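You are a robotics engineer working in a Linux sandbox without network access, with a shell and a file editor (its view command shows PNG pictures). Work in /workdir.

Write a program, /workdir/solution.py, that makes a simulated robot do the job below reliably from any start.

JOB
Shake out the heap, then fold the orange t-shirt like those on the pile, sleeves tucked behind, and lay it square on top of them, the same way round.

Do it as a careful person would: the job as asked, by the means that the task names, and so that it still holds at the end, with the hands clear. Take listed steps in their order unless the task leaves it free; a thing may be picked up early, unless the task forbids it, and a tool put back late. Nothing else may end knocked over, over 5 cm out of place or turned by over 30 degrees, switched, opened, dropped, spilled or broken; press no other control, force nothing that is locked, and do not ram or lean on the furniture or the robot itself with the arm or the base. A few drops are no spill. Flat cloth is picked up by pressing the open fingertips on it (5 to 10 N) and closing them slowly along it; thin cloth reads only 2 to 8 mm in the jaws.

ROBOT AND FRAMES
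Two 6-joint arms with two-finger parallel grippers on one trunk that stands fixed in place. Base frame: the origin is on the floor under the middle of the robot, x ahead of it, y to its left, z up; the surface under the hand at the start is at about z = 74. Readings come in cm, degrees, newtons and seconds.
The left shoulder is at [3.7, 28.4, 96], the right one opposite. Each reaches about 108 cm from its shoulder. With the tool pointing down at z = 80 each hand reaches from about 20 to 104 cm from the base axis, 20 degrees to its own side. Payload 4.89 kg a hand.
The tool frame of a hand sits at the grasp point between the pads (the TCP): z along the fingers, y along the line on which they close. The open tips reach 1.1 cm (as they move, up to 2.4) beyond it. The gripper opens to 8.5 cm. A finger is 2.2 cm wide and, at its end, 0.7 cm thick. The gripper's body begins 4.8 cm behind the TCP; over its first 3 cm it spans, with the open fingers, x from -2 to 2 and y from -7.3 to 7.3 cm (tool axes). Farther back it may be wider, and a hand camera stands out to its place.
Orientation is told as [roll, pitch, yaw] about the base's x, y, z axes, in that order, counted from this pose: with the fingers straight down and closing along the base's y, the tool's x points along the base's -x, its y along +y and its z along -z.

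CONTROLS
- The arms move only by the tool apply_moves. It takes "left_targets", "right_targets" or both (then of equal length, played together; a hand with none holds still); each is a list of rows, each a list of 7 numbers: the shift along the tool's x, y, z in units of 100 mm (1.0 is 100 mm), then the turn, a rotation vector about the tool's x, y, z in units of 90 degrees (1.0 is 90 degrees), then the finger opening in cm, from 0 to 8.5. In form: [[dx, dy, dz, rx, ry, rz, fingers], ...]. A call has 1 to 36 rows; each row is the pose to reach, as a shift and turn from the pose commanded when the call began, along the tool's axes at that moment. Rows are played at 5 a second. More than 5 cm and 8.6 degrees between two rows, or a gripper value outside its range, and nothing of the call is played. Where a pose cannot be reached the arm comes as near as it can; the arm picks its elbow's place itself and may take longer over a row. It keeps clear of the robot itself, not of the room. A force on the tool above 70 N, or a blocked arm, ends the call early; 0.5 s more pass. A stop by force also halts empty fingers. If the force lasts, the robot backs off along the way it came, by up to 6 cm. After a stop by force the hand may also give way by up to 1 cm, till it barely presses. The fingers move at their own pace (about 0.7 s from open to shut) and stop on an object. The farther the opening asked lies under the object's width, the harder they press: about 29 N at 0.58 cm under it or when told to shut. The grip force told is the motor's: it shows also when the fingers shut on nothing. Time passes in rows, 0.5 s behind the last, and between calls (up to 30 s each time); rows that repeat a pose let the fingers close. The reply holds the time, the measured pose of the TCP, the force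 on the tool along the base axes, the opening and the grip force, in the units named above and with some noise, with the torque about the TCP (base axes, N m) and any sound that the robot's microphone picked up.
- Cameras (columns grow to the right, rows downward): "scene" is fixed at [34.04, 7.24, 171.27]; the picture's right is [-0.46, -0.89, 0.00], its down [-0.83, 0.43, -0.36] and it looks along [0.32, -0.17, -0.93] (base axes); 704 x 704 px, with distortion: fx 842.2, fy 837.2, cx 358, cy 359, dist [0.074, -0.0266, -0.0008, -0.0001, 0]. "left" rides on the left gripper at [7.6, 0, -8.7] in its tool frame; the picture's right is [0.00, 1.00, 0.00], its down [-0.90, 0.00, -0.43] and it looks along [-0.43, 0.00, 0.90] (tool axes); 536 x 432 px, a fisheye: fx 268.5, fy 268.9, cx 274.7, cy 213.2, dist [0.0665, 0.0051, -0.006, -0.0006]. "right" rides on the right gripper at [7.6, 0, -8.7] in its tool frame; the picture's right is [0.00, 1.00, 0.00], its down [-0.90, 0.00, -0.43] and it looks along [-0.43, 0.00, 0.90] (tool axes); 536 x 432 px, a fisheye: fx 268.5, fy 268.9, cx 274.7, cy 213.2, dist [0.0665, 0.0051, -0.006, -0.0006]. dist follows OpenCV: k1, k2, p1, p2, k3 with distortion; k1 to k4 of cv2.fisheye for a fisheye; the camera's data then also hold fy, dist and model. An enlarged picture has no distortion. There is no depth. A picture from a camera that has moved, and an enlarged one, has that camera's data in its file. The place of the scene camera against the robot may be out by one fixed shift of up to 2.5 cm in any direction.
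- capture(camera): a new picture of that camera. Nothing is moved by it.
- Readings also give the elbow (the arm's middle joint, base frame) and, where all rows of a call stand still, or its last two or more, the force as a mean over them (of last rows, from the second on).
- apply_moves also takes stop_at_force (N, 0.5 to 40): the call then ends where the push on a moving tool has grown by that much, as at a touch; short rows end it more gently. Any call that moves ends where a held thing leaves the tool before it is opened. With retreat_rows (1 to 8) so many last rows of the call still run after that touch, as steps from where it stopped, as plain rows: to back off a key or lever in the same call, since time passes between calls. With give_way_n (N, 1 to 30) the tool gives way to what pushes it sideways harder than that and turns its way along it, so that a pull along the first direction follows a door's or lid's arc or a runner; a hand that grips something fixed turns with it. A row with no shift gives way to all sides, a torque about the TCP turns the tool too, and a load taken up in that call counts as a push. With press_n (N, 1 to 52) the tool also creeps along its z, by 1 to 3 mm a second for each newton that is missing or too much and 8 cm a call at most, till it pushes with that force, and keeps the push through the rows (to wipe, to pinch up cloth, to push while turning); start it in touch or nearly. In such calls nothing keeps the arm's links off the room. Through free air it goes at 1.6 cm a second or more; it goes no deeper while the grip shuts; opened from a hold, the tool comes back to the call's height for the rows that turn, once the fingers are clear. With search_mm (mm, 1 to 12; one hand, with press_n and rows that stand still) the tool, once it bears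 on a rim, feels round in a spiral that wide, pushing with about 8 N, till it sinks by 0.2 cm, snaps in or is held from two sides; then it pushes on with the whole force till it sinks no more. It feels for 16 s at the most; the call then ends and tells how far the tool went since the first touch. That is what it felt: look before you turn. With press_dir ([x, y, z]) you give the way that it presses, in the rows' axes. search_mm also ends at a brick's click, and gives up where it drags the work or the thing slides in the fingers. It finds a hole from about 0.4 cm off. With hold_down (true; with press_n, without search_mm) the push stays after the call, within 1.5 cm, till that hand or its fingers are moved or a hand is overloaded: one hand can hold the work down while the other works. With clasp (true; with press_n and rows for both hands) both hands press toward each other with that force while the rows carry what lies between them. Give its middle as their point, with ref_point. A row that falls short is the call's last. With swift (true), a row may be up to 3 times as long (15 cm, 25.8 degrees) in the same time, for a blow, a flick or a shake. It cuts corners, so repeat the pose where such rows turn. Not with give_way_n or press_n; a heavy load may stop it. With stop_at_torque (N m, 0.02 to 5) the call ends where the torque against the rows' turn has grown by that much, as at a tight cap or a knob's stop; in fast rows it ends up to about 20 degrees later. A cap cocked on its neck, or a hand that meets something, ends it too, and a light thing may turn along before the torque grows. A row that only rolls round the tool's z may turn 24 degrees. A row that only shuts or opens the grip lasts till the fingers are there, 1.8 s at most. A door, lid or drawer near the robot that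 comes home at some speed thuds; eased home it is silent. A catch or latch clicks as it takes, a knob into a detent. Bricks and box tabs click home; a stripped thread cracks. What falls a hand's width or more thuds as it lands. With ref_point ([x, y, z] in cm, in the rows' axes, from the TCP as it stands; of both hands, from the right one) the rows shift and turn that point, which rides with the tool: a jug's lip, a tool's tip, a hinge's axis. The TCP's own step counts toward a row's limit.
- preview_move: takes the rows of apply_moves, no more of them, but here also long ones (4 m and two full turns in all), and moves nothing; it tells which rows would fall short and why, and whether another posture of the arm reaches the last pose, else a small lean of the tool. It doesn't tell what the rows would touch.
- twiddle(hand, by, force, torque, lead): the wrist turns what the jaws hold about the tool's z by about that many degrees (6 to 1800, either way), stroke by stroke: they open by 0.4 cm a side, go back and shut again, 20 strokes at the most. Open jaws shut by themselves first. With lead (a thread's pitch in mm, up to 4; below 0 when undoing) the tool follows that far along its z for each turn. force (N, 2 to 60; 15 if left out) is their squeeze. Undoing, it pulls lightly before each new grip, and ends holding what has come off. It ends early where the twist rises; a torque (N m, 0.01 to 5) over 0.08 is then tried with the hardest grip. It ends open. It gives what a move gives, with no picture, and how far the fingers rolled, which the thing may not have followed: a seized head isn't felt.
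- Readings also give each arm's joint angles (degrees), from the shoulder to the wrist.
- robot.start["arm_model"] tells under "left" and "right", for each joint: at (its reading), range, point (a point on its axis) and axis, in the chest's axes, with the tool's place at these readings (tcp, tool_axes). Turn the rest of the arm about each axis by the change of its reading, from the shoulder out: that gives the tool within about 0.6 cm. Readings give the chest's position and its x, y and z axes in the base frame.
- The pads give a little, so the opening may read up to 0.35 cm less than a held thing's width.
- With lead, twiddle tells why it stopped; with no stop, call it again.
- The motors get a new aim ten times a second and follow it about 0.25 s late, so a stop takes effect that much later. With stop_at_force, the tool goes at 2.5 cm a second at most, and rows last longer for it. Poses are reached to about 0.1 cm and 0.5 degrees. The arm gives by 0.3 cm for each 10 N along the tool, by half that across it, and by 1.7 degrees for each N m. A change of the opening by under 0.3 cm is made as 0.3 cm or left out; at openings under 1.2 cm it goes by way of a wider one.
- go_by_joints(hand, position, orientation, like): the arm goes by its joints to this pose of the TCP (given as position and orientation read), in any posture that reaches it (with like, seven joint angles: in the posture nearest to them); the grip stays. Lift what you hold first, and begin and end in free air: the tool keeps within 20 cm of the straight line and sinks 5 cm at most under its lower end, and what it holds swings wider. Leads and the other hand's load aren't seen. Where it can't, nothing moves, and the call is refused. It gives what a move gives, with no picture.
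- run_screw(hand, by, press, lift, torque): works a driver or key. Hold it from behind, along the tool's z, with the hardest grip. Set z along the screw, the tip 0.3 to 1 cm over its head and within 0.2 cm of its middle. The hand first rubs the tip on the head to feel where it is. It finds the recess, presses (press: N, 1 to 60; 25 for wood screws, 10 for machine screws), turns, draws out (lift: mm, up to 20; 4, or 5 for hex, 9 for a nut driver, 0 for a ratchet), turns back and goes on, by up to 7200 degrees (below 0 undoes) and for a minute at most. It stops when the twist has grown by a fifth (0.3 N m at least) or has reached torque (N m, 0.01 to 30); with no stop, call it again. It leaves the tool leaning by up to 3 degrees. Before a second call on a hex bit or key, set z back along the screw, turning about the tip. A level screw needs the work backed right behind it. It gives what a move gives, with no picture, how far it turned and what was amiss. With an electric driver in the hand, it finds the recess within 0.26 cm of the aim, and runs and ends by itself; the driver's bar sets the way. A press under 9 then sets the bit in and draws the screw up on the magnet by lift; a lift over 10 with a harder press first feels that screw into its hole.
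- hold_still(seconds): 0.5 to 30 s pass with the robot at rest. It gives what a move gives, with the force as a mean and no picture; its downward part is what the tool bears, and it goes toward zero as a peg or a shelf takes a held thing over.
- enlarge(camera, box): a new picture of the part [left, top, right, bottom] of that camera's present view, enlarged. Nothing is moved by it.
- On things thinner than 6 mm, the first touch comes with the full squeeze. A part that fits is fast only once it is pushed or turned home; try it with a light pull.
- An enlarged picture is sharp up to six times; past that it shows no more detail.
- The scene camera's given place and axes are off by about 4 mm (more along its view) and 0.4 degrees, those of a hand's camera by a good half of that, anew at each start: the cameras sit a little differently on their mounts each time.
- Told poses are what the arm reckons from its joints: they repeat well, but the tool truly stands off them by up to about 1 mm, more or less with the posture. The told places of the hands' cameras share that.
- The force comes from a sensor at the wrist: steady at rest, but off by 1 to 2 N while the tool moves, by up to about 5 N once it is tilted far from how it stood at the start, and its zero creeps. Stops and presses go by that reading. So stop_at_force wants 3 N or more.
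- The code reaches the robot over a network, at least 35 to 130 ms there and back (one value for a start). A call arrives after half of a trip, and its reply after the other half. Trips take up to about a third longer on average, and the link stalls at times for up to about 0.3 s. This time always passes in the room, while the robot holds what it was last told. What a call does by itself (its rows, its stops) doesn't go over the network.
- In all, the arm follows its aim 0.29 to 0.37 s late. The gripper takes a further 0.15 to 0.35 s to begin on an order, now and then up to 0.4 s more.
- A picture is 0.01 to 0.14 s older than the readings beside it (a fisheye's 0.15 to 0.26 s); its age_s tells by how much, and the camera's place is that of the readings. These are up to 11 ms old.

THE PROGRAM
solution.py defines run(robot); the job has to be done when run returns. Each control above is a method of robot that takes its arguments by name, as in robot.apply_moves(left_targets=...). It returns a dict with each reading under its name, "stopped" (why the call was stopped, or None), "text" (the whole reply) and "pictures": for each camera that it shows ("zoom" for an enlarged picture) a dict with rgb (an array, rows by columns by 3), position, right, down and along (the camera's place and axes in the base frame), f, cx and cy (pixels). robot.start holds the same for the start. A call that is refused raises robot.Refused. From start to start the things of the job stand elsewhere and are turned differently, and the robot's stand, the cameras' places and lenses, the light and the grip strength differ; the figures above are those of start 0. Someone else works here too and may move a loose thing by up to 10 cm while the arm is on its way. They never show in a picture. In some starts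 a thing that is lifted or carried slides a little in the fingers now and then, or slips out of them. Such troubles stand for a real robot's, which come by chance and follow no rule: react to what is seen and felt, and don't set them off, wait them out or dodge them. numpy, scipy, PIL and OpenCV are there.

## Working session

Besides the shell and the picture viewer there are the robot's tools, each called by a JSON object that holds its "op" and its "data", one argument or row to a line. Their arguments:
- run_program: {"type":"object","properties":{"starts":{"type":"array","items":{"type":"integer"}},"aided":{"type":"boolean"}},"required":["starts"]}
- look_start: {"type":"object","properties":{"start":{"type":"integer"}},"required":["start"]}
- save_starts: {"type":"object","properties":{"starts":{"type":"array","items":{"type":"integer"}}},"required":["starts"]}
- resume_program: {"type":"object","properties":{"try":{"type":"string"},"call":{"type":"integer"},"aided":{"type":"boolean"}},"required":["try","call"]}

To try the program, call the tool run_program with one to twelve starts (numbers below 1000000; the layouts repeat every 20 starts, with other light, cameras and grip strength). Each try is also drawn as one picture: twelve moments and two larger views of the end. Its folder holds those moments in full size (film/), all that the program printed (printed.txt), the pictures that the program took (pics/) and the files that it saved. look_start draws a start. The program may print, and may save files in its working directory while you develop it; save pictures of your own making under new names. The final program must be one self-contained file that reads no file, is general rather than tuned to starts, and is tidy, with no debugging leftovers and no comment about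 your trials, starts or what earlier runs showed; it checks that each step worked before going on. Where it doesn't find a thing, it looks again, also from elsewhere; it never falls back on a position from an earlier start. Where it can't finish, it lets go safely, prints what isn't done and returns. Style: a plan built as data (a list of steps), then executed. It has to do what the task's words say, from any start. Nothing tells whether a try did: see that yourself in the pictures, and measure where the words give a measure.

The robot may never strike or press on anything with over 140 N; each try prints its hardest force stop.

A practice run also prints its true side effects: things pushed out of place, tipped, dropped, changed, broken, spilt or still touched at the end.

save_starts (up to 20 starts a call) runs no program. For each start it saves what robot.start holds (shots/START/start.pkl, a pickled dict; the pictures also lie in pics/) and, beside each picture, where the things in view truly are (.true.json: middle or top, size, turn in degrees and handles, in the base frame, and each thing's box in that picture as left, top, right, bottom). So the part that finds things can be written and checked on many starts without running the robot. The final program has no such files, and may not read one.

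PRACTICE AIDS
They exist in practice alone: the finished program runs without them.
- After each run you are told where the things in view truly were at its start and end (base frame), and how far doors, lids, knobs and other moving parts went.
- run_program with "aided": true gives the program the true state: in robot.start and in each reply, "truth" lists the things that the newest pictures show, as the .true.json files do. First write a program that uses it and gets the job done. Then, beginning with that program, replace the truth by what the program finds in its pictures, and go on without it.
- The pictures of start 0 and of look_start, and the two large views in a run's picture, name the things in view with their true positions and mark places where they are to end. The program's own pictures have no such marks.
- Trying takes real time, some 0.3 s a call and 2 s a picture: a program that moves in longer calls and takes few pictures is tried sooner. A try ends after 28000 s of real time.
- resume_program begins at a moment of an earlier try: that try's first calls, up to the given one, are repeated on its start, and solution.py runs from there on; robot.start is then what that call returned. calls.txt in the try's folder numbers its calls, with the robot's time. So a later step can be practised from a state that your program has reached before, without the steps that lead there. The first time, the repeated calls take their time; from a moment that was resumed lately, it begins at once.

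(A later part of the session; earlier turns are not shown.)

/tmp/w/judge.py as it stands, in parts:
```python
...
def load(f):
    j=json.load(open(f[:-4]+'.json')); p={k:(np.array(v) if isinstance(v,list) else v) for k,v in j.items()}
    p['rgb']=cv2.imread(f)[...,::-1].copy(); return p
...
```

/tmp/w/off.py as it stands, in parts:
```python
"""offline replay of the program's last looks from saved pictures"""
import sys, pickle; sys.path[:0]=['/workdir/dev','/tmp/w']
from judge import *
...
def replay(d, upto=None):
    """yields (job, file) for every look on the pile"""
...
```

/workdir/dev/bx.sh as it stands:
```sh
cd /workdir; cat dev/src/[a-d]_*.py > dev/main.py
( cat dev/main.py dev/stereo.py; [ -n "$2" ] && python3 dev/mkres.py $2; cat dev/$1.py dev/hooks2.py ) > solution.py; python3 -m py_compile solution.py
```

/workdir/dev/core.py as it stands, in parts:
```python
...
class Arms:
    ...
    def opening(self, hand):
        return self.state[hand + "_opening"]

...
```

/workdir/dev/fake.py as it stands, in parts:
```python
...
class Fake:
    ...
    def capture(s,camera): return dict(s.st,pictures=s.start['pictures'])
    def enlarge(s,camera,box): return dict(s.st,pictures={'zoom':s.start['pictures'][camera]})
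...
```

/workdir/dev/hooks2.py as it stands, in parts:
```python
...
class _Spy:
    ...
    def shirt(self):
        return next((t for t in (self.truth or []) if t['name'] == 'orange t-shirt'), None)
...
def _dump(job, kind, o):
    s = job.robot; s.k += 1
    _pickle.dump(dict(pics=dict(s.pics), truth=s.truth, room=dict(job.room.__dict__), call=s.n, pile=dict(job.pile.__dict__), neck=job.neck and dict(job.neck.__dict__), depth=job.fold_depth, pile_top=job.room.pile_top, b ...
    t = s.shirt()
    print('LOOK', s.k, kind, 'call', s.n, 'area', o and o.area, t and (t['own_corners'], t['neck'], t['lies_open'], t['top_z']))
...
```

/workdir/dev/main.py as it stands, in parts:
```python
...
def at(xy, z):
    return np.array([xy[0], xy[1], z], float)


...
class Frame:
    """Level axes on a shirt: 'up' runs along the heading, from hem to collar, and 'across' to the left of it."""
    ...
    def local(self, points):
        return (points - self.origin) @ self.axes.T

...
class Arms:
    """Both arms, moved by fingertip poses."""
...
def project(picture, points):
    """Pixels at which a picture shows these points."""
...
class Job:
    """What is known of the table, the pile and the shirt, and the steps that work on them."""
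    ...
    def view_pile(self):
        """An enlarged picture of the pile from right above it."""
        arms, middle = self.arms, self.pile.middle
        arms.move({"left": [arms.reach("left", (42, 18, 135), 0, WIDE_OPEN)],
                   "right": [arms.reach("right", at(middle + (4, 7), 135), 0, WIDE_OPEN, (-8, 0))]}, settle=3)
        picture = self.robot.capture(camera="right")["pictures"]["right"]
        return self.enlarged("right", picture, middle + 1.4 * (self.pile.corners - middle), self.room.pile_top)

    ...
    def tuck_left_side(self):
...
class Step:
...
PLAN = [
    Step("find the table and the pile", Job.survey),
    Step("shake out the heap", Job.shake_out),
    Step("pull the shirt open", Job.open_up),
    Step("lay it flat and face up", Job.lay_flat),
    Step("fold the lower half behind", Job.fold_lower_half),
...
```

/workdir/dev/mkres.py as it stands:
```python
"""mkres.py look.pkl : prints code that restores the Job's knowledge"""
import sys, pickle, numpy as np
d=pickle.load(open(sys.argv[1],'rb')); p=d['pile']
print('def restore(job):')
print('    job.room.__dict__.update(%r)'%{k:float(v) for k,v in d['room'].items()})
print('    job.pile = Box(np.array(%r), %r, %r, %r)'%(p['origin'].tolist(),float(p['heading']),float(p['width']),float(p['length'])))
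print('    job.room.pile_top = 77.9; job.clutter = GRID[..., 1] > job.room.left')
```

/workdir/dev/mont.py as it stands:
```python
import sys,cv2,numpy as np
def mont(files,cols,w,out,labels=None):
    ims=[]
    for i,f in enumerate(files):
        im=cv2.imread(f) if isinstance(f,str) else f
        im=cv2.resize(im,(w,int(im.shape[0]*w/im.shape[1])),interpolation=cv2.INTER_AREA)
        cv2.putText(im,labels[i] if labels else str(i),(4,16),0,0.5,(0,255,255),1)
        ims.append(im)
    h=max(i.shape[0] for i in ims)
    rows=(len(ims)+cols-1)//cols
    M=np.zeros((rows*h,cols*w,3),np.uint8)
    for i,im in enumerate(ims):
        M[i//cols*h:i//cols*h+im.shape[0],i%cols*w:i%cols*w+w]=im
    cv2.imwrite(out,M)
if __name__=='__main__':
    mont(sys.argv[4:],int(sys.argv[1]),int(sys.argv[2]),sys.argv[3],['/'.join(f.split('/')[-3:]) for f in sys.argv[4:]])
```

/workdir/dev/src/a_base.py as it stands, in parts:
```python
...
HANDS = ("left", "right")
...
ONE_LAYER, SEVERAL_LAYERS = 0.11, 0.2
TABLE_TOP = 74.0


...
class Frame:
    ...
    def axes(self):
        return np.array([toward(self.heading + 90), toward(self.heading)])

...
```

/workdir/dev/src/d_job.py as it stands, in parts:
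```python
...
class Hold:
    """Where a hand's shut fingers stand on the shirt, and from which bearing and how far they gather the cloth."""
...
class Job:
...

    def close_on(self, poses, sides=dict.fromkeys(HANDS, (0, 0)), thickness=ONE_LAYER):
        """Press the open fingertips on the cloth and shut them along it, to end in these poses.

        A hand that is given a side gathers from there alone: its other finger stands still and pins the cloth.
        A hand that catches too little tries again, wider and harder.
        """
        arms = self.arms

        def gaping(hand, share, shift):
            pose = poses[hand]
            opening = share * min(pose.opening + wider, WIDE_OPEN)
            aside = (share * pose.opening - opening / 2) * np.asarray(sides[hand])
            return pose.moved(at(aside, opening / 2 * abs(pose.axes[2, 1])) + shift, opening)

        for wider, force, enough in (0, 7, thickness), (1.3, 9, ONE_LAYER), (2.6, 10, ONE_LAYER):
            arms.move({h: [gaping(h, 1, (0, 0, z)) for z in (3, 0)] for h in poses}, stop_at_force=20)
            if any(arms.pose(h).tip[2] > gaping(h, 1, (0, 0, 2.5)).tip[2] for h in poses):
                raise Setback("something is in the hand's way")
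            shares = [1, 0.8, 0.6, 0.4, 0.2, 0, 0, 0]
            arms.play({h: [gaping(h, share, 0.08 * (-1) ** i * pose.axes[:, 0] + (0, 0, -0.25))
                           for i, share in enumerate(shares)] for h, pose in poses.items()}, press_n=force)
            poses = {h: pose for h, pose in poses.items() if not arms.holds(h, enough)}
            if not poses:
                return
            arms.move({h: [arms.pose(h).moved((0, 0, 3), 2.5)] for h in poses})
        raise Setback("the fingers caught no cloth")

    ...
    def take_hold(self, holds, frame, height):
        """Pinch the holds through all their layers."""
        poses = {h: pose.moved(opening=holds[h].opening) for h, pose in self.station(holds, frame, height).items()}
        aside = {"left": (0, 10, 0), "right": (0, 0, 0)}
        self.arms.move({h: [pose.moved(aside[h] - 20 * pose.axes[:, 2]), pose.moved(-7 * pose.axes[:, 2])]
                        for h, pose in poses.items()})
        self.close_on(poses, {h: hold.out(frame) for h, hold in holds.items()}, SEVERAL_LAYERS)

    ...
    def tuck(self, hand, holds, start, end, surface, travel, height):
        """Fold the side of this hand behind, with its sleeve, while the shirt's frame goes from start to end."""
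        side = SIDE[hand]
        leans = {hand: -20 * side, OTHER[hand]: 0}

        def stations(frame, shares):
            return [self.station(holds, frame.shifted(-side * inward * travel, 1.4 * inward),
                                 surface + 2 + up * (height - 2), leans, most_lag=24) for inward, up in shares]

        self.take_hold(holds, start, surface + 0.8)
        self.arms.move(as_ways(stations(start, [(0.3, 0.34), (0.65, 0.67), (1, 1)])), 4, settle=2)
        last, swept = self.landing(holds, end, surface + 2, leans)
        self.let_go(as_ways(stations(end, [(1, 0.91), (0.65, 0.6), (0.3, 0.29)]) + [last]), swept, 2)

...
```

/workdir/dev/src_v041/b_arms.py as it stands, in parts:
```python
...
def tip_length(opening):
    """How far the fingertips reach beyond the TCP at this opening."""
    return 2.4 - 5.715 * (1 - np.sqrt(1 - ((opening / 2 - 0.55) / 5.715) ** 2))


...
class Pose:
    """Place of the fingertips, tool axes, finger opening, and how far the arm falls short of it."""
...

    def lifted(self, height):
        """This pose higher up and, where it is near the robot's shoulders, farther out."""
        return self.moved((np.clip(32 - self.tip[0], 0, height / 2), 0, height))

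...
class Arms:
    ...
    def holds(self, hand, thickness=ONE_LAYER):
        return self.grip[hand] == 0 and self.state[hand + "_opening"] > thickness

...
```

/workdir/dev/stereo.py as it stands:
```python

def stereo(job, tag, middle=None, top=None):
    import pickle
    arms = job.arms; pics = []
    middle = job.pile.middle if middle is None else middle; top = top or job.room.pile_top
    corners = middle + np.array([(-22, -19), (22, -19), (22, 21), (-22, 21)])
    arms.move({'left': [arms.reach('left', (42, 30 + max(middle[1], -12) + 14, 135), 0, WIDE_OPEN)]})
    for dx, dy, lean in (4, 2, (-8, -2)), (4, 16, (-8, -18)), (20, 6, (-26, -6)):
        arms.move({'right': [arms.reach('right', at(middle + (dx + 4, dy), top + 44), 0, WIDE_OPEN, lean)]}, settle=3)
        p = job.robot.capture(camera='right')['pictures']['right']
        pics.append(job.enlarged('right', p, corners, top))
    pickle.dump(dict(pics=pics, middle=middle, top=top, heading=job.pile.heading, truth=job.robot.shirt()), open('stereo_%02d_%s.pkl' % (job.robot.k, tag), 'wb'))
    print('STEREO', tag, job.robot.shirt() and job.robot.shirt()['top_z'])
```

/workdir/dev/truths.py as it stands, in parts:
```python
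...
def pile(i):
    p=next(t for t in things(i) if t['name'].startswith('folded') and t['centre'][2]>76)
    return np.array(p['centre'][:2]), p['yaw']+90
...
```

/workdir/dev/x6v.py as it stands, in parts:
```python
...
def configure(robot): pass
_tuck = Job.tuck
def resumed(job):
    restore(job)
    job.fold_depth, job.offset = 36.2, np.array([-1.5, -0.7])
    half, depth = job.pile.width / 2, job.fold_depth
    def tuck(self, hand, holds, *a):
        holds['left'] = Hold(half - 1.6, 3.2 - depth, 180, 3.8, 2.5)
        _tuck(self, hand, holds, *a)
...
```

```bash
cd /workdir; (timeout 570 python3 /tmp/w/off.py 040 > /tmp/w/off040.txt 2>&1 &  timeout 570 python3 /tmp/w/off.py 041 > /tmp/w/off041.txt 2>&1; wait); cat /tmp/w/off040.txt /tmp/w/off041.txt | grep -v table | cut -c1-150
```

```text
040_start120
   236 mid [-1.2 -0.7] turn 1.7 box 35.8 x 35.9 stack 35.9 x 36.2 bare 1.4 L/R/N/F [ 6.8  1.6  0.1 -0.4] span [8.4 0. ]
   246 mid [-1.1  0.2] turn 2.6 box 28.4 x 35.8 stack 28.3 x 35.8 bare 1.0 L/R/N/F [-0.7  1.6 -0.  -0.1] span [1.  0.2]
040_start124
   137 mid [ 0.1 -0.8] turn -1.1 box 34.0 x 35.0 stack 34.0 x 35.3 bare 1.0 L/R/N/F [ 7.  -0.7  0.1 -1.1] span [ 6.3 -0.9]
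   148 mid [-0.5 -0.6] turn -1.7 box 26.9 x 35.3 stack 27.1 x 35.2 bare 1.0 L/R/N/F [-0.2 -0.2  0.5 -1.1] span [-0.3 -0.4]
040_start125
   150 mid [-1.7  0.2] turn 1.4 box 34.3 x 35.4 stack 34.4 x 36.0 bare 1.0 L/R/N/F [ 6.9  0.5 -1.   0.2] span [ 7.3 -0.4]
   160 mid [-0.6  0.5] turn 1.1 box 27.1 x 35.4 stack 27.1 x 35.6 bare 1.0 L/R/N/F [ 0.4 -0.2 -0.9 -0.1] span [ 0.1 -0.8]
040_start126
   217 mid [-1.   0.1] turn 0.7 box 35.2 x 34.4 stack 35.2 x 35.2 bare 1.0 L/R/N/F [ 6.9  1.6 -0.7 -0.5] span [ 8.5 -0.9]
   227 mid [-1.   0.4] turn 0.4 box 27.7 x 34.2 stack 27.7 x 34.7 bare 1.0 L/R/N/F [-0.8  1.8 -1.  -0.3] span [ 1.1 -1.2]
040_start127
   176 mid [-1.2 -1.1] turn 0.1 box 35.5 x 36.4 stack 35.5 x 36.6 bare 0.5 L/R/N/F [ 6.8  0.6  0.6 -0.2] span [7.4 0.7]
040_start129
   149 mid [-2.2 -0.4] turn -1.3 box 34.9 x 36.3 stack 34.9 x 36.5 bare 1.0 L/R/N/F [ 6.8  0.  -0.6  0.2] span [ 6.8 -0.2]
   160 mid [-0.4  0.3] turn -3.1 box 27.5 x 36.5 stack 27.7 x 36.5 bare 1.0 L/R/N/F [ 0.6  0.3 -0.5  0.2] span [ 1.1 -0.4]
040_start131
   277 mid [-1.1  0.2] turn -1.9 box 36.2 x 35.9 stack 36.2 x 36.2 bare 1.0 L/R/N/F [ 7.   2.2 -0.8  0.3] span [ 9.3 -0.2]
   287 mid [-0.3  0.6] turn -0.2 box 28.7 x 35.9 stack 28.7 x 36.2 bare 1.0 L/R/N/F [-0.3  1.9 -0.6  0.1] span [ 1.6 -0.2]
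040_start132
   149 mid [-1.1 -0.5] turn 0.1 box 35.5 x 34.9 stack 35.5 x 34.9 bare 1.0 L/R/N/F [ 6.9  0.8 -0.3 -1. ] span [ 7.9 -1.4]
   159 mid [-0.1  0.6] turn 4.2 box 28.6 x 34.5 stack 28.5 x 34.9 bare 1.1 L/R/N/F [-0.5  2.2 -0.7  0.1] span [ 1.7 -0.3]
040_start134
   189 mid [-1.5 -0.2] turn -1.0 box 35.2 x 36.8 stack 35.2 x 36.8 bare 0.5 L/R/N/F [ 6.9  0.7 -0.2  0.5] span [7.7 0.4]
   200 mid [-0.3  0.3] turn -0.8 box 27.4 x 37.5 stack 27.4 x 37.5 bare 1.1 L/R/N/F [ 0.4 -0.2  0.3  0.7] span [0.4 1. ]
040_start136
   162 mid [ 2.2 -1.5] turn 1.4 box 34.4 x 35.4 stack 34.5 x 36.2 bare 2.0 L/R/N/F [ 7.  -1.   0.7 -1.5] span [ 6.5 -0.2]
   171 mid [-0.4 -0.9] turn 4.7 box 35.9 x 35.2 stack 35.9 x 35.6 bare 1.6 L/R/N/F [ 6.9  1.2  0.9 -0.9] span [ 8.1 -0.1]
   181 mid [ 0.3 -0.5] turn 3.2 box 28.3 x 35.3 stack 28.2 x 35.2 bare 1.6 L/R/N/F [-0.3  0.9 -0.5 -0.7] span [ 0.7 -1.2]
040_start138
   151 mid [-0.3  0.3] turn 0.7 box 34.3 x 36.8 stack 34.3 x 36.7 bare 1.5 L/R/N/F [ 7.   0.  -0.7  0.7] span [7.  0.3]
   161 mid [-0.7  0.6] turn 0.6 box 26.4 x 37.2 stack 27.0 x 37.1 bare 1.1 L/R/N/F [-1.1  0.5 -0.   0.7] span [-0.6  0.9]
040_start139
   151 mid [ 4.2 -1.2] turn 0.7 box 29.4 x 35.5 stack 34.4 x 35.1 bare 6.0 L/R/N/F [ 7.1 -4.6 -0.  -1.2] span [ 6.4 -1.1]
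   160 mid [-0.5 -0.6] turn 3.2 box 33.4 x 35.5 stack 34.2 x 35.5 bare 2.0 L/R/N/F [ 6.9 -1.1  0.  -0.5] span [ 6.2 -0.5]
   170 mid [ 0.6 -0.7] turn 3.0 box 25.4 x 35.0 stack 27.2 x 35.2 bare 2.5 L/R/N/F [-0.2 -2.1 -0.7 -1. ] span [-0.7 -1.4]
041_start140
   139 mid [-1.4 -0.2] turn 2.7 box 34.4 x 36.0 stack 34.5 x 36.2 bare 1.0 L/R/N/F [ 6.8  0.5 -0.2  0.4] span [7.3 0.1]
   150 mid [-0.7  0.2] turn 2.0 box 27.2 x 36.6 stack 27.2 x 36.9 bare 0.5 L/R/N/F [-0.4  0.2 -0.2  0.4] span [-0.2  0.5]
041_start141
   179 mid [-0.7 -0.7] turn 0.4 box 35.0 x 37.1 stack 35.0 x 37.3 bare 0.5 L/R/N/F [ 6.8  0.9  0.6 -0.1] span [7.7 0.7]
   189 mid [-0.7  0.4] turn -0.4 box 27.6 x 35.9 stack 27.6 x 35.9 bare 0.5 L/R/N/F [-0.5  1.1  0.2  0.4] span [0.5 0.7]
041_start142
   165 mid [-1.5 -0.5] turn -0.3 box 36.6 x 36.6 stack 36.6 x 36.6 bare 0.5 L/R/N/F [7.  1.6 0.1 0.2] span [8.7 0.2]
   175 mid [-0.4 -0.1] turn -0.8 box 28.7 x 36.0 stack 28.7 x 36.1 bare 1.4 L/R/N/F [ 0.4  1.   0.4 -0.6] span [1.4 0. ]
041_start143
   152 mid [-1.1 -0.9] turn 2.7 box 35.0 x 35.6 stack 35.0 x 35.9 bare 1.6 L/R/N/F [ 6.7  1.4  0.8 -0.4] span [8.1 0.4]
   162 mid [-1.3 -0.2] turn 1.9 box 28.2 x 36.1 stack 28.3 x 36.3 bare 1.5 L/R/N/F [-0.4  1.3  1.1 -0.6] span [1.1 0.7]
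041_start147
   207 mid [-1.3 -0.5] turn -1.6 box 36.4 x 35.6 stack 36.4 x 35.7 bare 0.7 L/R/N/F [ 6.7  2.1 -0.3 -0.3] span [ 9.  -0.3]
   217 mid [-0.5 -0.1] turn -1.9 box 29.6 x 35.3 stack 29.6 x 35.5 bare 0.5 L/R/N/F [ 1.3  2.  -0.1 -0.3] span [ 3.3 -0.2]
041_start148
   236 mid [-1.8 -1. ] turn 1.0 box 35.9 x 36.6 stack 35.9 x 36.8 bare 0.5 L/R/N/F [ 6.9  1.7  0.5 -0.4] span [8.6 0.4]
   246 mid [-0.3 -0.3] turn -1.0 box 28.0 x 36.1 stack 28.0 x 36.1 bare 2.2 L/R/N/F [-0.1  0.9 -0.3  0.1] span [ 0.8 -0.2]
041_start150
   151 mid [-1.6 -0.3] turn -0.5 box 35.3 x 36.7 stack 35.3 x 37.0 bare 0.5 L/R/N/F [ 6.8  1.2 -0.3  0.3] span [8.  0.2]
   162 mid [-0.9  0.7] turn -2.4 box 27.7 x 36.1 stack 27.7 x 36.5 bare 1.0 L/R/N/F [-0.6  0.6 -0.5  0.1] span [ 0.  -0.2]
041_start153
   183 mid [-1.6 -0.8] turn 0.4 box 36.9 x 36.9 stack 36.9 x 37.1 bare 0.5 L/R/N/F [ 6.7  2.6 -0.1 -0.2] span [ 9.3 -0. ]
   193 mid [-0.6  0. ] turn -2.2 box 29.2 x 36.1 stack 29.2 x 36.4 bare 1.0 L/R/N/F [-0.1  1.9 -0.  -0.2] span [1.8 0.1]
041_start154
   164 mid [-1.1  0. ] turn 0.4 box 36.0 x 35.7 stack 36.0 x 35.8 bare 1.0 L/R/N/F [ 6.9  1.7 -0.7  0.3] span [ 8.5 -0.3]
   174 mid [-0.4  0.2] turn -0.3 box 28.2 x 35.2 stack 28.2 x 35.5 bare 0.5 L/R/N/F [ 0.5  1.1 -0.4 -0.2] span [ 1.7 -0.3]
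041_start155
   358 mid [-0.8 -0.7] turn -0.7 box 36.0 x 36.7 stack 36.0 x 36.9 bare 0.5 L/R/N/F [7.  0.7 0.5 0.2] span [7.7 1. ]
   371 mid [-0.6  0.5] turn -2.3 box 27.8 x 36.8 stack 28.0 x 36.6 bare 2.0 L/R/N/F [-0.9  0.7  0.5  0.2] span [-0.2  0.9]
041_start157
   165 mid [-1.  -0.8] turn 1.3 box 36.2 x 35.1 stack 36.2 x 35.1 bare 1.0 L/R/N/F [ 6.8  1.8 -0.2 -1.3] span [ 8.7 -1.5]
   175 mid [-1.1  0. ] turn -2.3 box 28.7 x 34.2 stack 28.7 x 34.8 bare 1.8 L/R/N/F [-0.8  2.  -0.  -1.8] span [ 1.4 -1. ]
   187 mid [-0.9  0.1] turn -2.2 box 28.7 x 34.2 stack 28.7 x 34.9 bare 1.8 L/R/N/F [-0.8  1.7 -0.3 -1.8] span [ 1.4 -1.1]
   288 mid [-1.3 -0.9] turn 0.5 box 35.5 x 35.5 stack 35.5 x 35.7 bare 0.5 L/R/N/F [ 6.9  1.  -0.1 -0.8] span [ 7.9 -0.6]
   298 mid [-0.2  0.1] turn -0.8 box 27.5 x 35.4 stack 27.5 x 35.7 bare 1.4 L/R/N/F [-0.3  0.8  0.1 -0.6] span [ 0.5 -0.3]
041_start159
   138 mid [ 4.3 -0.1] turn -1.2 box 29.9 x 36.2 stack 34.4 x 36.5 bare 5.5 L/R/N/F [ 7.  -4.7 -0.6  0.3] span [6.7 0. ]
   147 mid [-0.7 -0.2] turn 0.9 box 34.4 x 36.4 stack 34.4 x 36.6 bare 1.5 L/R/N/F [ 6.9 -0.3 -0.6  0.5] span [6.6 0.1]
   158 mid [-0.   0.4] turn -1.0 box 26.9 x 36.2 stack 26.9 x 36.3 bare 1.0 L/R/N/F [ 0.1 -0.1 -0.6  0.2] span [ 0.1 -0.2]
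```

```bash
cd /workdir; cat > /tmp/w/mkst.py <<'E'
"""mkst.py run_dir k roompkl -> /tmp/w/state.pkl for mkres; prints depth and offset"""
import sys; sys.path[:0]=['/workdir/dev','/tmp/w']
from off import *
for j,f in replay(sys.argv[1]):
    if f[-12:-9]==sys.argv[2]:
        room=pickle.load(open(sys.argv[3],'rb'))['room']; room.update(right=j.room.right,wall=j.room.wall)
        pickle.dump(dict(room=room,pile=dict(j.pile.__dict__)),open('/tmp/w/state.pkl','wb')); print(j.fold_depth,j.offset,room)
E
python3 /tmp/w/mkst.py runs/044_start218 161 $(ls runs/040_start138/look*final.pkl | head -1)
cat > dev/x9.py <<'E'
STRICT = False
def configure(robot): pass
V = dict(film=True)
def snap(job, name):
    r = job.robot
    sc = r.start['pictures'].get('scene') or r.capture(camera='scene')['pictures']['scene']
    r.start['pictures']['scene'] = sc
    pts = np.array([at(c, z) for c in job.pile.corners for z in (74, 86)])
    px = project(sc, pts); box = np.r_[np.maximum(px.min(0) - 30, 0), np.minimum(px.max(0) + 40, 703)].astype(int).tolist()
    rep = r.enlarge(camera='scene', box=box)
    cv2.imwrite('snap_%s.png' % name, rep['pictures']['zoom']['rgb'][..., ::-1])
    print('SNAP', name, [(t['centre'], t['yaw']) for t in rep.get('truth') or [] if t['name'].startswith('folded')])
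def resumed(job):
    restore(job)
    job.width, job.length = 1.02 * job.pile.width, 1.02 * job.pile.length
    job.fold_depth, job.offset = 35.0, np.array([-0.7, -1.7])
    play = Arms.play; n = [0]
    def spied(self, rows, **o):
        r = play(self, rows, **o); n[0] += 1; snap(job, '%02d' % n[0]); return r
    snap(job, '00')
    Arms.play = spied
    def stop(self):
        Arms.play = play; job.view_pile(); snap(job, '99'); _dump(job, 'final', None); raise SystemExit
    Job.look_on_pile = stop
    try: job.tuck_left_side()
    except SystemExit: pass
PLAN[:] = [Step('resume', resumed)]
MOST_SETBACKS = 0
E
sh dev/bx.sh x9 /tmp/w/state.pkl
```

```text
35.03471235073081 [-0.68664855 -1.68181591] {'near': np.float64(27.5), 'far': np.float64(107.25), 'wall': np.float64(-70.03407355979776), 'right': np.float64(-32.027423555959416), 'left': np.float64(44.75), 'pile_top': np.float64(77.87952967132523)}
```

{"op": "resume_program", "data": {
  "try": "044_start218",
  "call": 129,
  "aided": true
}}

```text
start 218: the program ran to its end; ended at 355 s after 18 calls; force stops 0; side effects: none; picture: runs/045_start218/film.png
truly, at the start (base frame, cm): orange t-shirt middle [64.9, -21.2, 78.4], its own corners (two of the hem, then the upper outer ends) [[74.2, -20.4, 74.4], [63.8, -23.1, 74.2], [72.9, -8.7, 75.2], [71.7, -27.2, 74.1]], the middle of its top edge [53.9, -18.1, 74.5], 12% lying open; folded orange t-shirt middle [53.3, -51.6, 76.9], turned -99.0 degrees; folded orange t-shirt middle [54.8, -51.5, 74.9], turned -102.0 degrees
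truly, at the end (base frame, cm): orange t-shirt middle [50.5, -51.6, 79.7], its own corners (two of the hem, then the upper outer ends) [[52.8, -35.9, 75.1], [61.7, -57.4, 79.4], [56.7, -47.1, 78.7], [55.9, -54.2, 78.8]], the middle of its top edge [68.7, -54.7, 78.1], 27% lying open
```

```bash
cd /workdir; grep -v '^ *$' runs/045_*/printed.txt | cut -c1-220; python3 dev/mont.py 5 370 /tmp/w/a.png runs/045_*/snap*.png
```

```text
STEP resume call 0 t 327.1
SNAP 00 []
   #3 rows 17 t 331.4 +4.3 real 2 L [40.3, -38.0, 87.5] [0, 0, -10] o5.51 F[0.2, 0.2, 0.0] R [62.2, -43.8, 87.3] [0, 0, 13] o7.33 F[-0.4, 0.0, -0.1]  
SNAP 01 [([53.3, -51.7, 76.9], -99.0), ([54.8, -51.6, 74.9], -102.0)]
   #5 rows 3 t 335.6 +4.2 real 7 L [40.9, -35.4, 80.6] [0, 0, -10] o5.51 F[0.8, 0.2, 0.6] R [61.3, -40.1, 80.2] [0, 0, 13] o7.33 F[-0.6, 0.1, -0.6] {'stop_at_force': 20} 
SNAP 02 [([54.8, -51.6, 74.9], -102.0), ([53.3, -51.7, 76.9], -99.0)]
   #7 rows 8 t 338.9 +3.3 real 26 L [40.4, -38.1, 80.8] [0, 0, -11] o0.44 F[1.0, 2.0, 6.8] R [62.2, -43.6, 80.7] [0, 0, 13] o0.55 F[-2.3, 1.3, 9.0] {'press_n': 7} 
SNAP 03 [([55.2, -52.5, 74.9], -100.0), ([53.6, -52.4, 76.9], -98.0)]
   #9 rows 11 t 343.6 +4.7 real 38 L [38.0, -55.0, 100.2] [-43, -14, -5] o0.18 F[1.9, -0.3, -4.0] R [60.0, -61.2, 100.9] [-16, 4, 13] o0.33 F[-1.0, 0.6, -0.2]  
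SNAP 04 [([53.6, -52.5, 76.9], -98.0), ([55.2, -52.5, 74.9], -100.0)]
   #11 rows 15 t 348.8 +5.2 real 35 L [41.4, -36.3, 82.2] [-20, -4, -10] o0.18 F[1.1, -0.8, -1.1] R [63.2, -42.6, 82.2] [0, 0, 14] o0.33 F[-1.4, 0.6, 0.0]  
SNAP 05 [([53.6, -52.5, 76.9], -98.0), ([55.2, -52.5, 74.9], -100.0)]
   #13 rows 7 t 350.9 +2.1 real 12 L [42.0, -29.8, 92.8] [-20, -4, -10] o4.33 F[0.2, 0.1, -2.3] R [62.3, -38.8, 93.4] [0, 0, 14] o4.33 F[-0.4, 0.0, -0.5]  
SNAP 06 [([53.6, -52.5, 76.9], -98.0), ([55.2, -52.5, 74.9], -100.0)]
   #15 rows 17 t 355.1 +4.2 real 2 L [42.0, 18.0, 136.0] [0, 0, 0] o8.51 F[0.2, -0.1, -0.1] R [57.1, -44.2, 136.0] [0, 4, 0] o8.51 F[-0.3, 0.2, 0.0]  
SNAP 99 []
LOOK 1 final call 18 area None ([[52.8, -35.9, 75.1], [61.7, -57.4, 79.4], [56.7, -47.1, 78.7], [55.9, -54.2, 78.8]], [68.7, -54.7, 78.1], 0.27, 84.9)
The shirt lies folded on the pile.
..........
```

View /tmp/w/a.png

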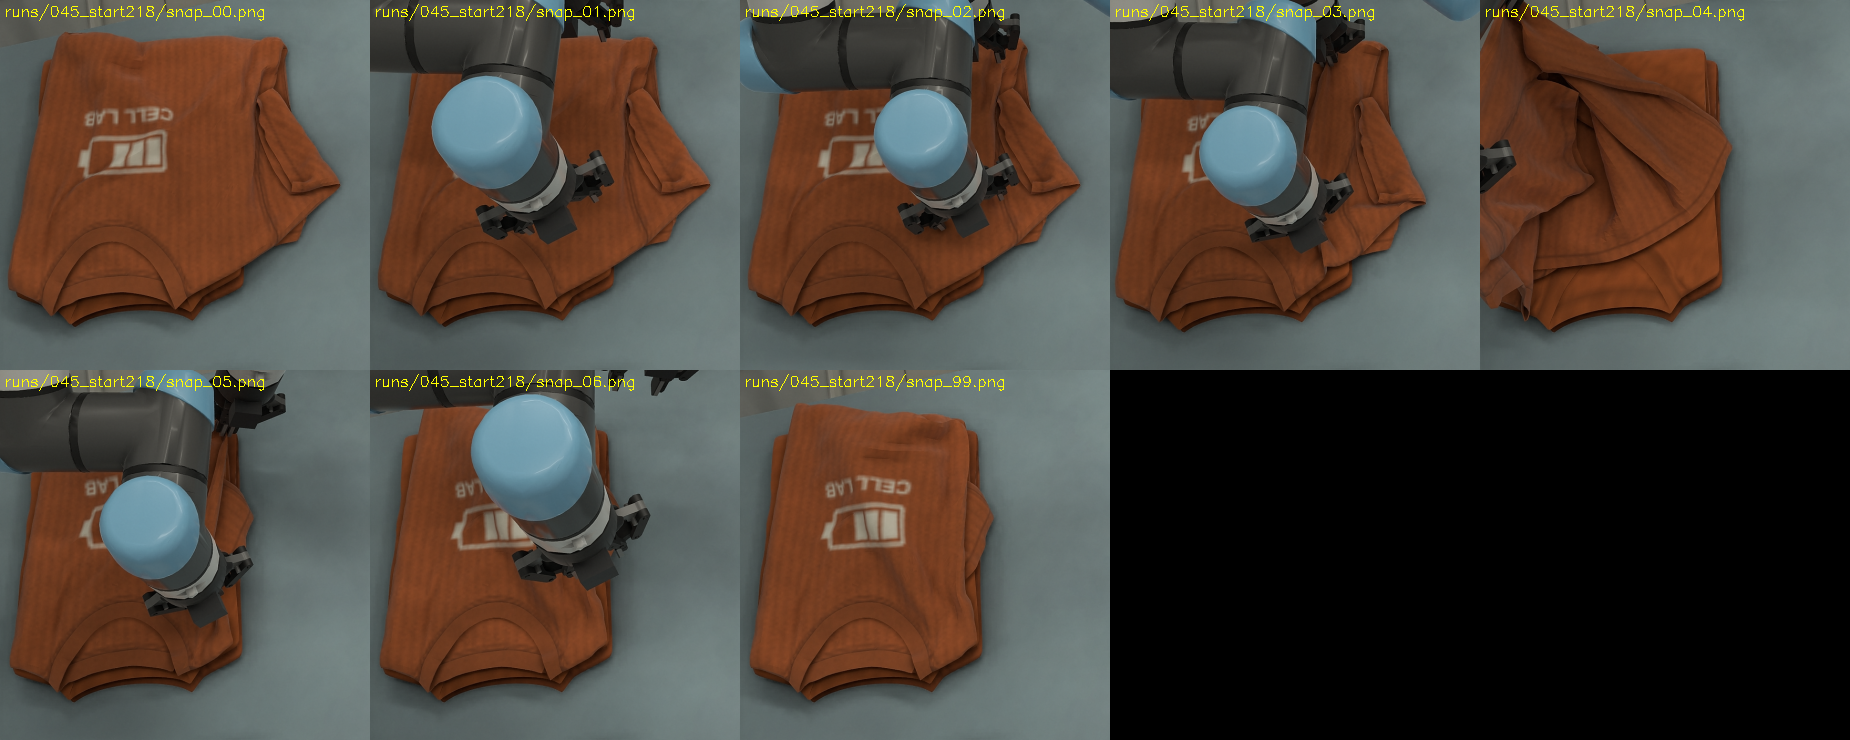

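```bash
cd /workdir; cp -r dev/src dev/src_v044; cat > /tmp/w/ed2.py <<'E'
def sub(f,*pairs):
    p='/workdir/dev/src/'+f; s=open(p).read()
    for a,b in pairs:
        assert s.count(a)==1,(f,a,s.count(a)); s=s.replace(a,b)
    open(p,'w').write(s)
E
python3 - <<'E'
import sys; sys.path.insert(0,'/tmp/w')
from ed2 import sub
sub('b_arms.py',
("""    def lifted(self, height):""","""    def ordering(self, opening):
        \"\"\"This pose of the arm, with the fingers already told to go to that opening.\"\"\"
        return Pose(self.tcp + tip_length(opening) * self.axes[:, 2], self.axes, opening)

    def lifted(self, height):"""))
sub('d_job.py',
("""    def close_on(self, poses, sides=dict.fromkeys(HANDS, (0, 0)), thickness=ONE_LAYER):""",
 """    def close_on(self, poses, sides=dict.fromkeys(HANDS, (0, 0)), thickness=ONE_LAYER, lag=0.0):"""),
("""            shares = [1, 0.8, 0.6, 0.4, 0.2, 0, 0, 0]
            arms.play({h: [gaping(h, share, 0.08 * (-1) ** i * pose.axes[:, 0] + (0, 0, -0.25))
                           for i, share in enumerate(shares)] for h, pose in poses.items()}, press_n=force)
""","""            arms.play({h: [closing(h, row) for row in range(8)] for h in poses}, press_n=force)
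"""),
("""        def gaping(hand, share, shift):
            pose = poses[hand]
""","""        def gaping(hand, row, shift=(0, 0, 0)):
            pose, share = poses[hand], np.clip(1 - row / 5, 0, 1)
"""),
("""        for wider, force, enough in""","""        def closing(hand, row):
            rub = 0.08 * (-1) ** row * poses[hand].axes[:, 0]
            return gaping(hand, row - lag, rub + (0, 0, -0.25)).ordering(gaping(hand, row).opening)

        for wider, force, enough in"""),
("[gaping(h, 1, (0, 0, z)) for z","[gaping(h, 0, (0, 0, z)) for z"),
("gaping(h, 1, (0, 0, 2.5)).tip[2]","gaping(h, 0).tip[2] + 2.5"),
("for h, hold in holds.items()}, SEVERAL_LAYERS)","for h, hold in holds.items()}, SEVERAL_LAYERS, FINGER_LAG)"))
sub('a_base.py',("TABLE_TOP = 74.0\n","FINGER_LAG = 1.25  # rows by which the fingers follow an order later than the arm\nTABLE_TOP = 74.0\n"))
E
sh dev/bx.sh x9 /tmp/w/state.pkl; cat > /tmp/w/r9.sh <<'E'
cd /workdir; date; grep -E 'press_n|SNAP 0[2-9]|rows 1[0-9]|LOOK|Could|Error' runs/$1_*/printed.txt | sed 's/real [0-9]* //' | cut -c1-200; python3 dev/mont.py 5 370 /tmp/w/a.png $(ls runs/$1_*/snap*.png | tail -5)
E
```

```text
(no output)
```

{"op": "resume_program", "data": {
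  "try": "044_start218",
  "call": 129,
  "aided": true
}}

```text
start 218: the program ran to its end; ended at 356 s after 18 calls; force stops 0; side effects: none; picture: runs/046_start218/film.png
truly, at the start (base frame, cm): orange t-shirt middle [64.9, -21.2, 78.4], its own corners (two of the hem, then the upper outer ends) [[74.2, -20.4, 74.4], [63.8, -23.1, 74.2], [72.9, -8.7, 75.2], [71.7, -27.2, 74.1]], the middle of its top edge [53.9, -18.1, 74.5], 12% lying open; folded orange t-shirt middle [53.3, -51.6, 76.9], turned -99.0 degrees; folded orange t-shirt middle [54.8, -51.5, 74.9], turned -102.0 degrees
truly, at the end (base frame, cm): orange t-shirt middle [50.6, -52.3, 79.4], its own corners (two of the hem, then the upper outer ends) [[52.1, -37.2, 75.3], [62.5, -58.7, 79.4], [56.8, -48.0, 79.5], [54.8, -55.1, 78.8]], the middle of its top edge [69.0, -55.5, 78.2], 28% lying open
```

```bash
sh /tmp/w/r9.sh 046
```

```text
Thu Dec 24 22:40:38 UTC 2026
   #3 rows 17 t 331.4 +4.3 L [40.4, -38.0, 87.5] [0, 0, -10] o5.51 F[0.4, 0.3, 0.2] R [62.2, -43.8, 87.3] [0, 0, 13] o7.10 F[-0.7, -0.2, -0.2]  
SNAP 02 [([54.8, -51.6, 74.9], -102.0), ([53.3, -51.7, 76.9], -99.0)]
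   #7 rows 8 t 339.6 +4.0 L [40.5, -38.1, 80.8] [0, -1, -10] o0.48 F[1.2, 3.8, 7.0] R [62.2, -43.5, 80.7] [0, 0, 13] o0.33 F[-1.9, 3.5, 9.4] {'press_n': 7} 
SNAP 03 [([55.4, -53.0, 74.9], -99.0), ([53.8, -52.9, 76.9], -97.0)]
   #9 rows 11 t 344.4 +4.8 L [38.1, -55.0, 100.2] [-43, -14, -5] o0.37 F[2.6, -0.1, -4.1] R [60.1, -61.5, 100.8] [-16, 4, 13] o0.30 F[-1.7, 0.5, -1.0]  
SNAP 04 [([53.9, -53.8, 76.9], -95.0), ([55.5, -54.0, 74.9], -98.0)]
   #11 rows 15 t 349.6 +5.2 L [41.4, -36.3, 82.2] [-20, -4, -10] o0.37 F[2.2, -1.5, -1.2] R [63.1, -42.4, 82.3] [0, 0, 14] o0.30 F[-2.2, 0.1, -0.3]  
SNAP 05 [([53.9, -53.8, 76.9], -95.0), ([55.5, -54.0, 74.9], -98.0)]
SNAP 06 [([53.9, -53.8, 76.9], -95.0), ([55.5, -54.0, 74.9], -98.0)]
   #15 rows 17 t 355.9 +4.1 L [41.9, 17.8, 136.3] [0, 0, 0] o8.51 F[0.4, -0.4, -0.3] R [57.2, -43.9, 136.1] [0, 4, 0] o8.51 F[-0.2, 0.4, -0.3]  
LOOK 1 final call 18 area None ([[52.1, -37.2, 75.3], [62.5, -58.7, 79.4], [56.8, -48.0, 79.5], [54.8, -55.1, 78.8]], [69.0, -55.5, 78.2], 0.28, 83.1)
```

View /tmp/w/a.png

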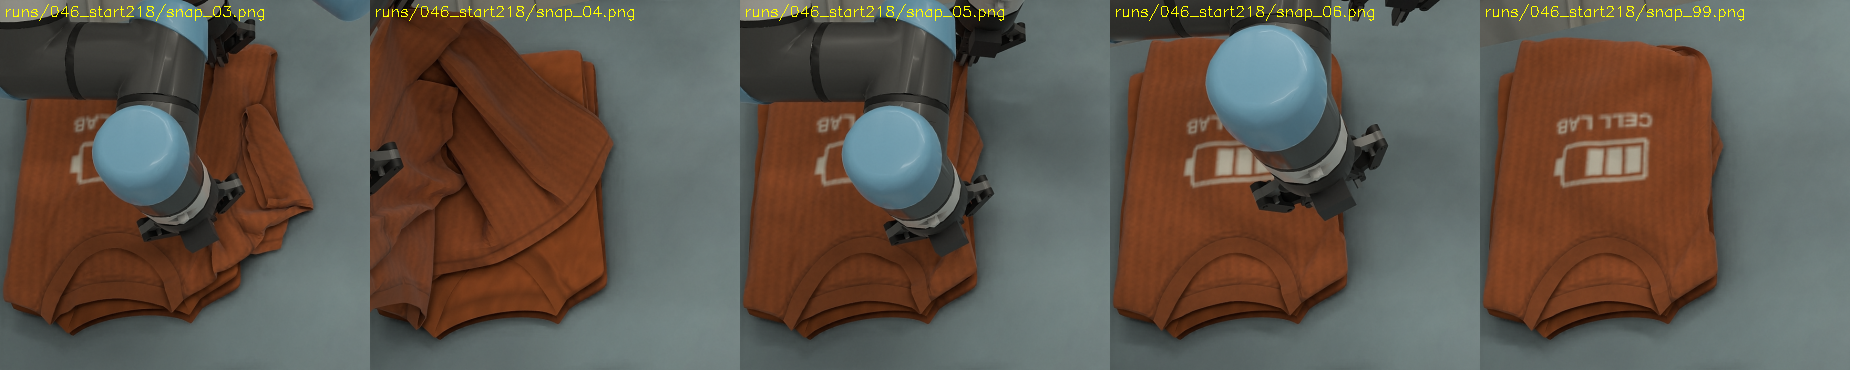

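```bash
cd /workdir; cp dev/src_v044/*.py dev/src/; python3 - <<'E'
import sys; sys.path.insert(0,'/tmp/w')
from ed2 import sub
sub('d_job.py',("stations(start, [(0.3, 0.34), (0.65, 0.67), (1, 1)])","stations(start, [(0, 0), (0.3, 0.34), (0.65, 0.67), (1, 1)])"))
s=open('/workdir/dev/x9.py').read()
s=s.replace("V = dict(film=True)","V = dict(a0=4.1, up=-7.6, side=114, opening=7.2, travel=18.5, height=21, near=None)\nV.update(VARIANT)")
s=s.replace("    play = Arms.play;","""    tuck = Job.tuck
    def varied(self, hand, holds, start, end, surface, travel, height):
        holds['right'] = Hold(self.width / 2 - V['a0'], V['up'], V['side'], V['opening'])
        if V['near']: holds['left'] = Hold(self.width / 2 - V['near'][0], holds['left'].up + V['near'][1], *V['near'][2:])
        tuck(self, hand, holds, start, end, surface, V['travel'], V['height'])
    Job.tuck = varied
    play = Arms.play;""")
s=s.replace("if t['name'].startswith('folded')])","if t['name'].startswith('folded') and t['centre'][2] > 76], r.shirt() and Frame(job.pile.middle, job.pile.heading).local(np.array(r.shirt()['own_corners'])[:, :2]).round(1).tolist())")
open('/workdir/dev/x9.py','w').write(s)
E
cat > /tmp/w/v9.sh <<'E'
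cd /workdir; sed "s/VARIANT/$1/" dev/x9.py > dev/x9v.py; sh dev/bx.sh x9v /tmp/w/state.pkl
E
sed -i 's/SNAP 0\[2-9\]/SNAP 0[2346]/' /tmp/w/r9.sh; sh /tmp/w/v9.sh "side=126,a0=4.0,up=-7.8,opening=7.4"
```

```text
(no output)
```

{"op": "resume_program", "data": {
  "try": "044_start218",
  "call": 129,
  "aided": true
}}

```text
start 218: the program ran to its end; ended at 359 s after 18 calls; force stops 0; side effects: none; picture: runs/047_start218/film.png
truly, at the start (base frame, cm): orange t-shirt middle [64.9, -21.2, 78.4], its own corners (two of the hem, then the upper outer ends) [[74.2, -20.4, 74.4], [63.8, -23.1, 74.2], [72.9, -8.7, 75.2], [71.7, -27.2, 74.1]], the middle of its top edge [53.9, -18.1, 74.5], 12% lying open; folded orange t-shirt middle [53.3, -51.6, 76.9], turned -99.0 degrees; folded orange t-shirt middle [54.8, -51.5, 74.9], turned -102.0 degrees
truly, at the end (base frame, cm): orange t-shirt middle [50.2, -52.3, 79.9], its own corners (two of the hem, then the upper outer ends) [[53.8, -38.9, 78.9], [61.7, -58.0, 79.3], [58.7, -45.1, 78.1], [58.3, -48.2, 80.7]], the middle of its top edge [67.5, -55.0, 78.1], 24% lying open
```

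```bash
sh /tmp/w/r9.sh 047
```

```text
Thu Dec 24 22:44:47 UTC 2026
   #3 rows 17 t 331.4 +4.3 L [39.7, -38.0, 87.5] [1, -4, -10] o5.40 F[0.1, 0.7, 0.4] R [62.0, -43.6, 87.2] [0, 0, 25] o7.44 F[0.2, -0.4, -0.3]  
SNAP 02 [([53.3, -51.7, 76.9], -99.0)] [[19.6, 8.9], [-5.0, 9.6], [7.2, 4.3], [22.5, 3.7]]
   #7 rows 8 t 338.8 +3.1 L [40.3, -38.1, 80.8] [1, -4, -11] o0.30 F[1.5, 2.0, 6.2] R [62.0, -43.5, 80.7] [0, 0, 26] o0.22 F[-1.8, 1.2, 8.3] {'press_n': 7} 
SNAP 03 [([53.5, -52.3, 76.9], -98.0)] [[17.7, 9.6], [-5.3, 9.9], [6.9, 4.6], [20.5, 4.8]]
   #9 rows 14 t 345.4 +6.6 L [38.0, -54.9, 100.3] [-43, -14, -5] o0.22 F[2.6, -0.2, -3.7] R [59.6, -61.4, 100.9] [-14, -2, 26] o0.18 F[-0.5, 1.0, -0.6]  
SNAP 04 [([53.5, -52.3, 76.9], -98.0)] [[11.2, -1.1], [-5.4, 9.8], [6.8, 4.4], [-1.8, 5.2]]
   #11 rows 16 t 352.0 +6.6 L [41.5, -36.2, 82.3] [-20, -4, -10] o0.22 F[1.6, -1.2, -1.3] R [63.0, -42.4, 82.3] [0, 0, 25] o0.18 F[-0.8, -0.4, 0.0]  
SNAP 06 [([53.5, -52.3, 76.9], -98.0)] [[12.1, -1.5], [-5.3, 9.8], [6.9, 4.5], [3.8, 4.7]]
   #15 rows 17 t 358.4 +4.3 L [42.2, 17.9, 136.2] [0, 0, 0] o8.51 F[-0.2, 0.0, -0.3] R [57.1, -44.1, 136.0] [0, 4, 0] o8.51 F[-0.5, -0.1, 0.0]  
LOOK 1 final call 18 area None ([[53.8, -38.9, 78.9], [61.7, -58.0, 79.3], [58.7, -45.1, 78.1], [58.3, -48.2, 80.7]], [67.5, -55.0, 78.1], 0.24, 84.7)
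```

View /tmp/w/a.png

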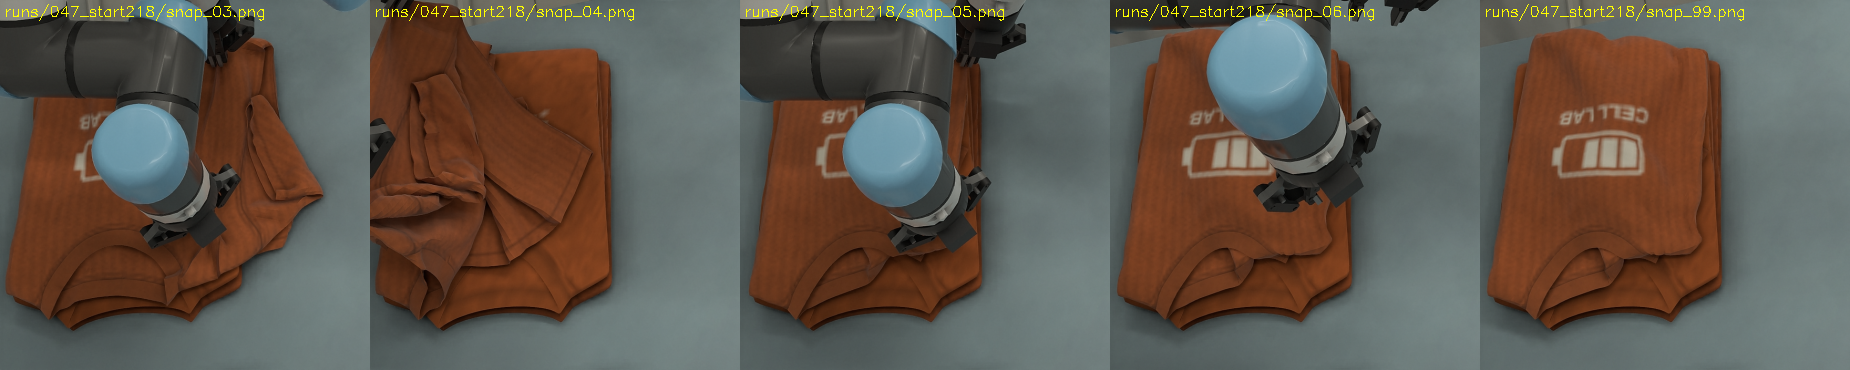

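```bash
cd /workdir; ls; ls runs | tail -20; wc -l dev/src/*.py; cat dev/build.sh
```

```text
__pycache__
dev
pics
runs
shots
solution.py
start0
041_start155
041_start157
041_start159
042_start150
043_start150
044_start200
044_start204
044_start205
044_start206
044_start207
044_start209
044_start211
044_start212
044_start213
044_start216
044_start218
044_start219
045_start218
046_start218
047_start218
  111 dev/src/a_base.py
  207 dev/src/b_arms.py
  202 dev/src/c_vision.py
  568 dev/src/d_job.py
 1088 total
cd /workdir; cat dev/src/[a-d]_*.py > dev/main.py
if [ "$1" = final ]; then cp dev/main.py solution.py; else cat dev/main.py dev/stereo.py dev/var.py dev/hooks2.py > solution.py; fi
```

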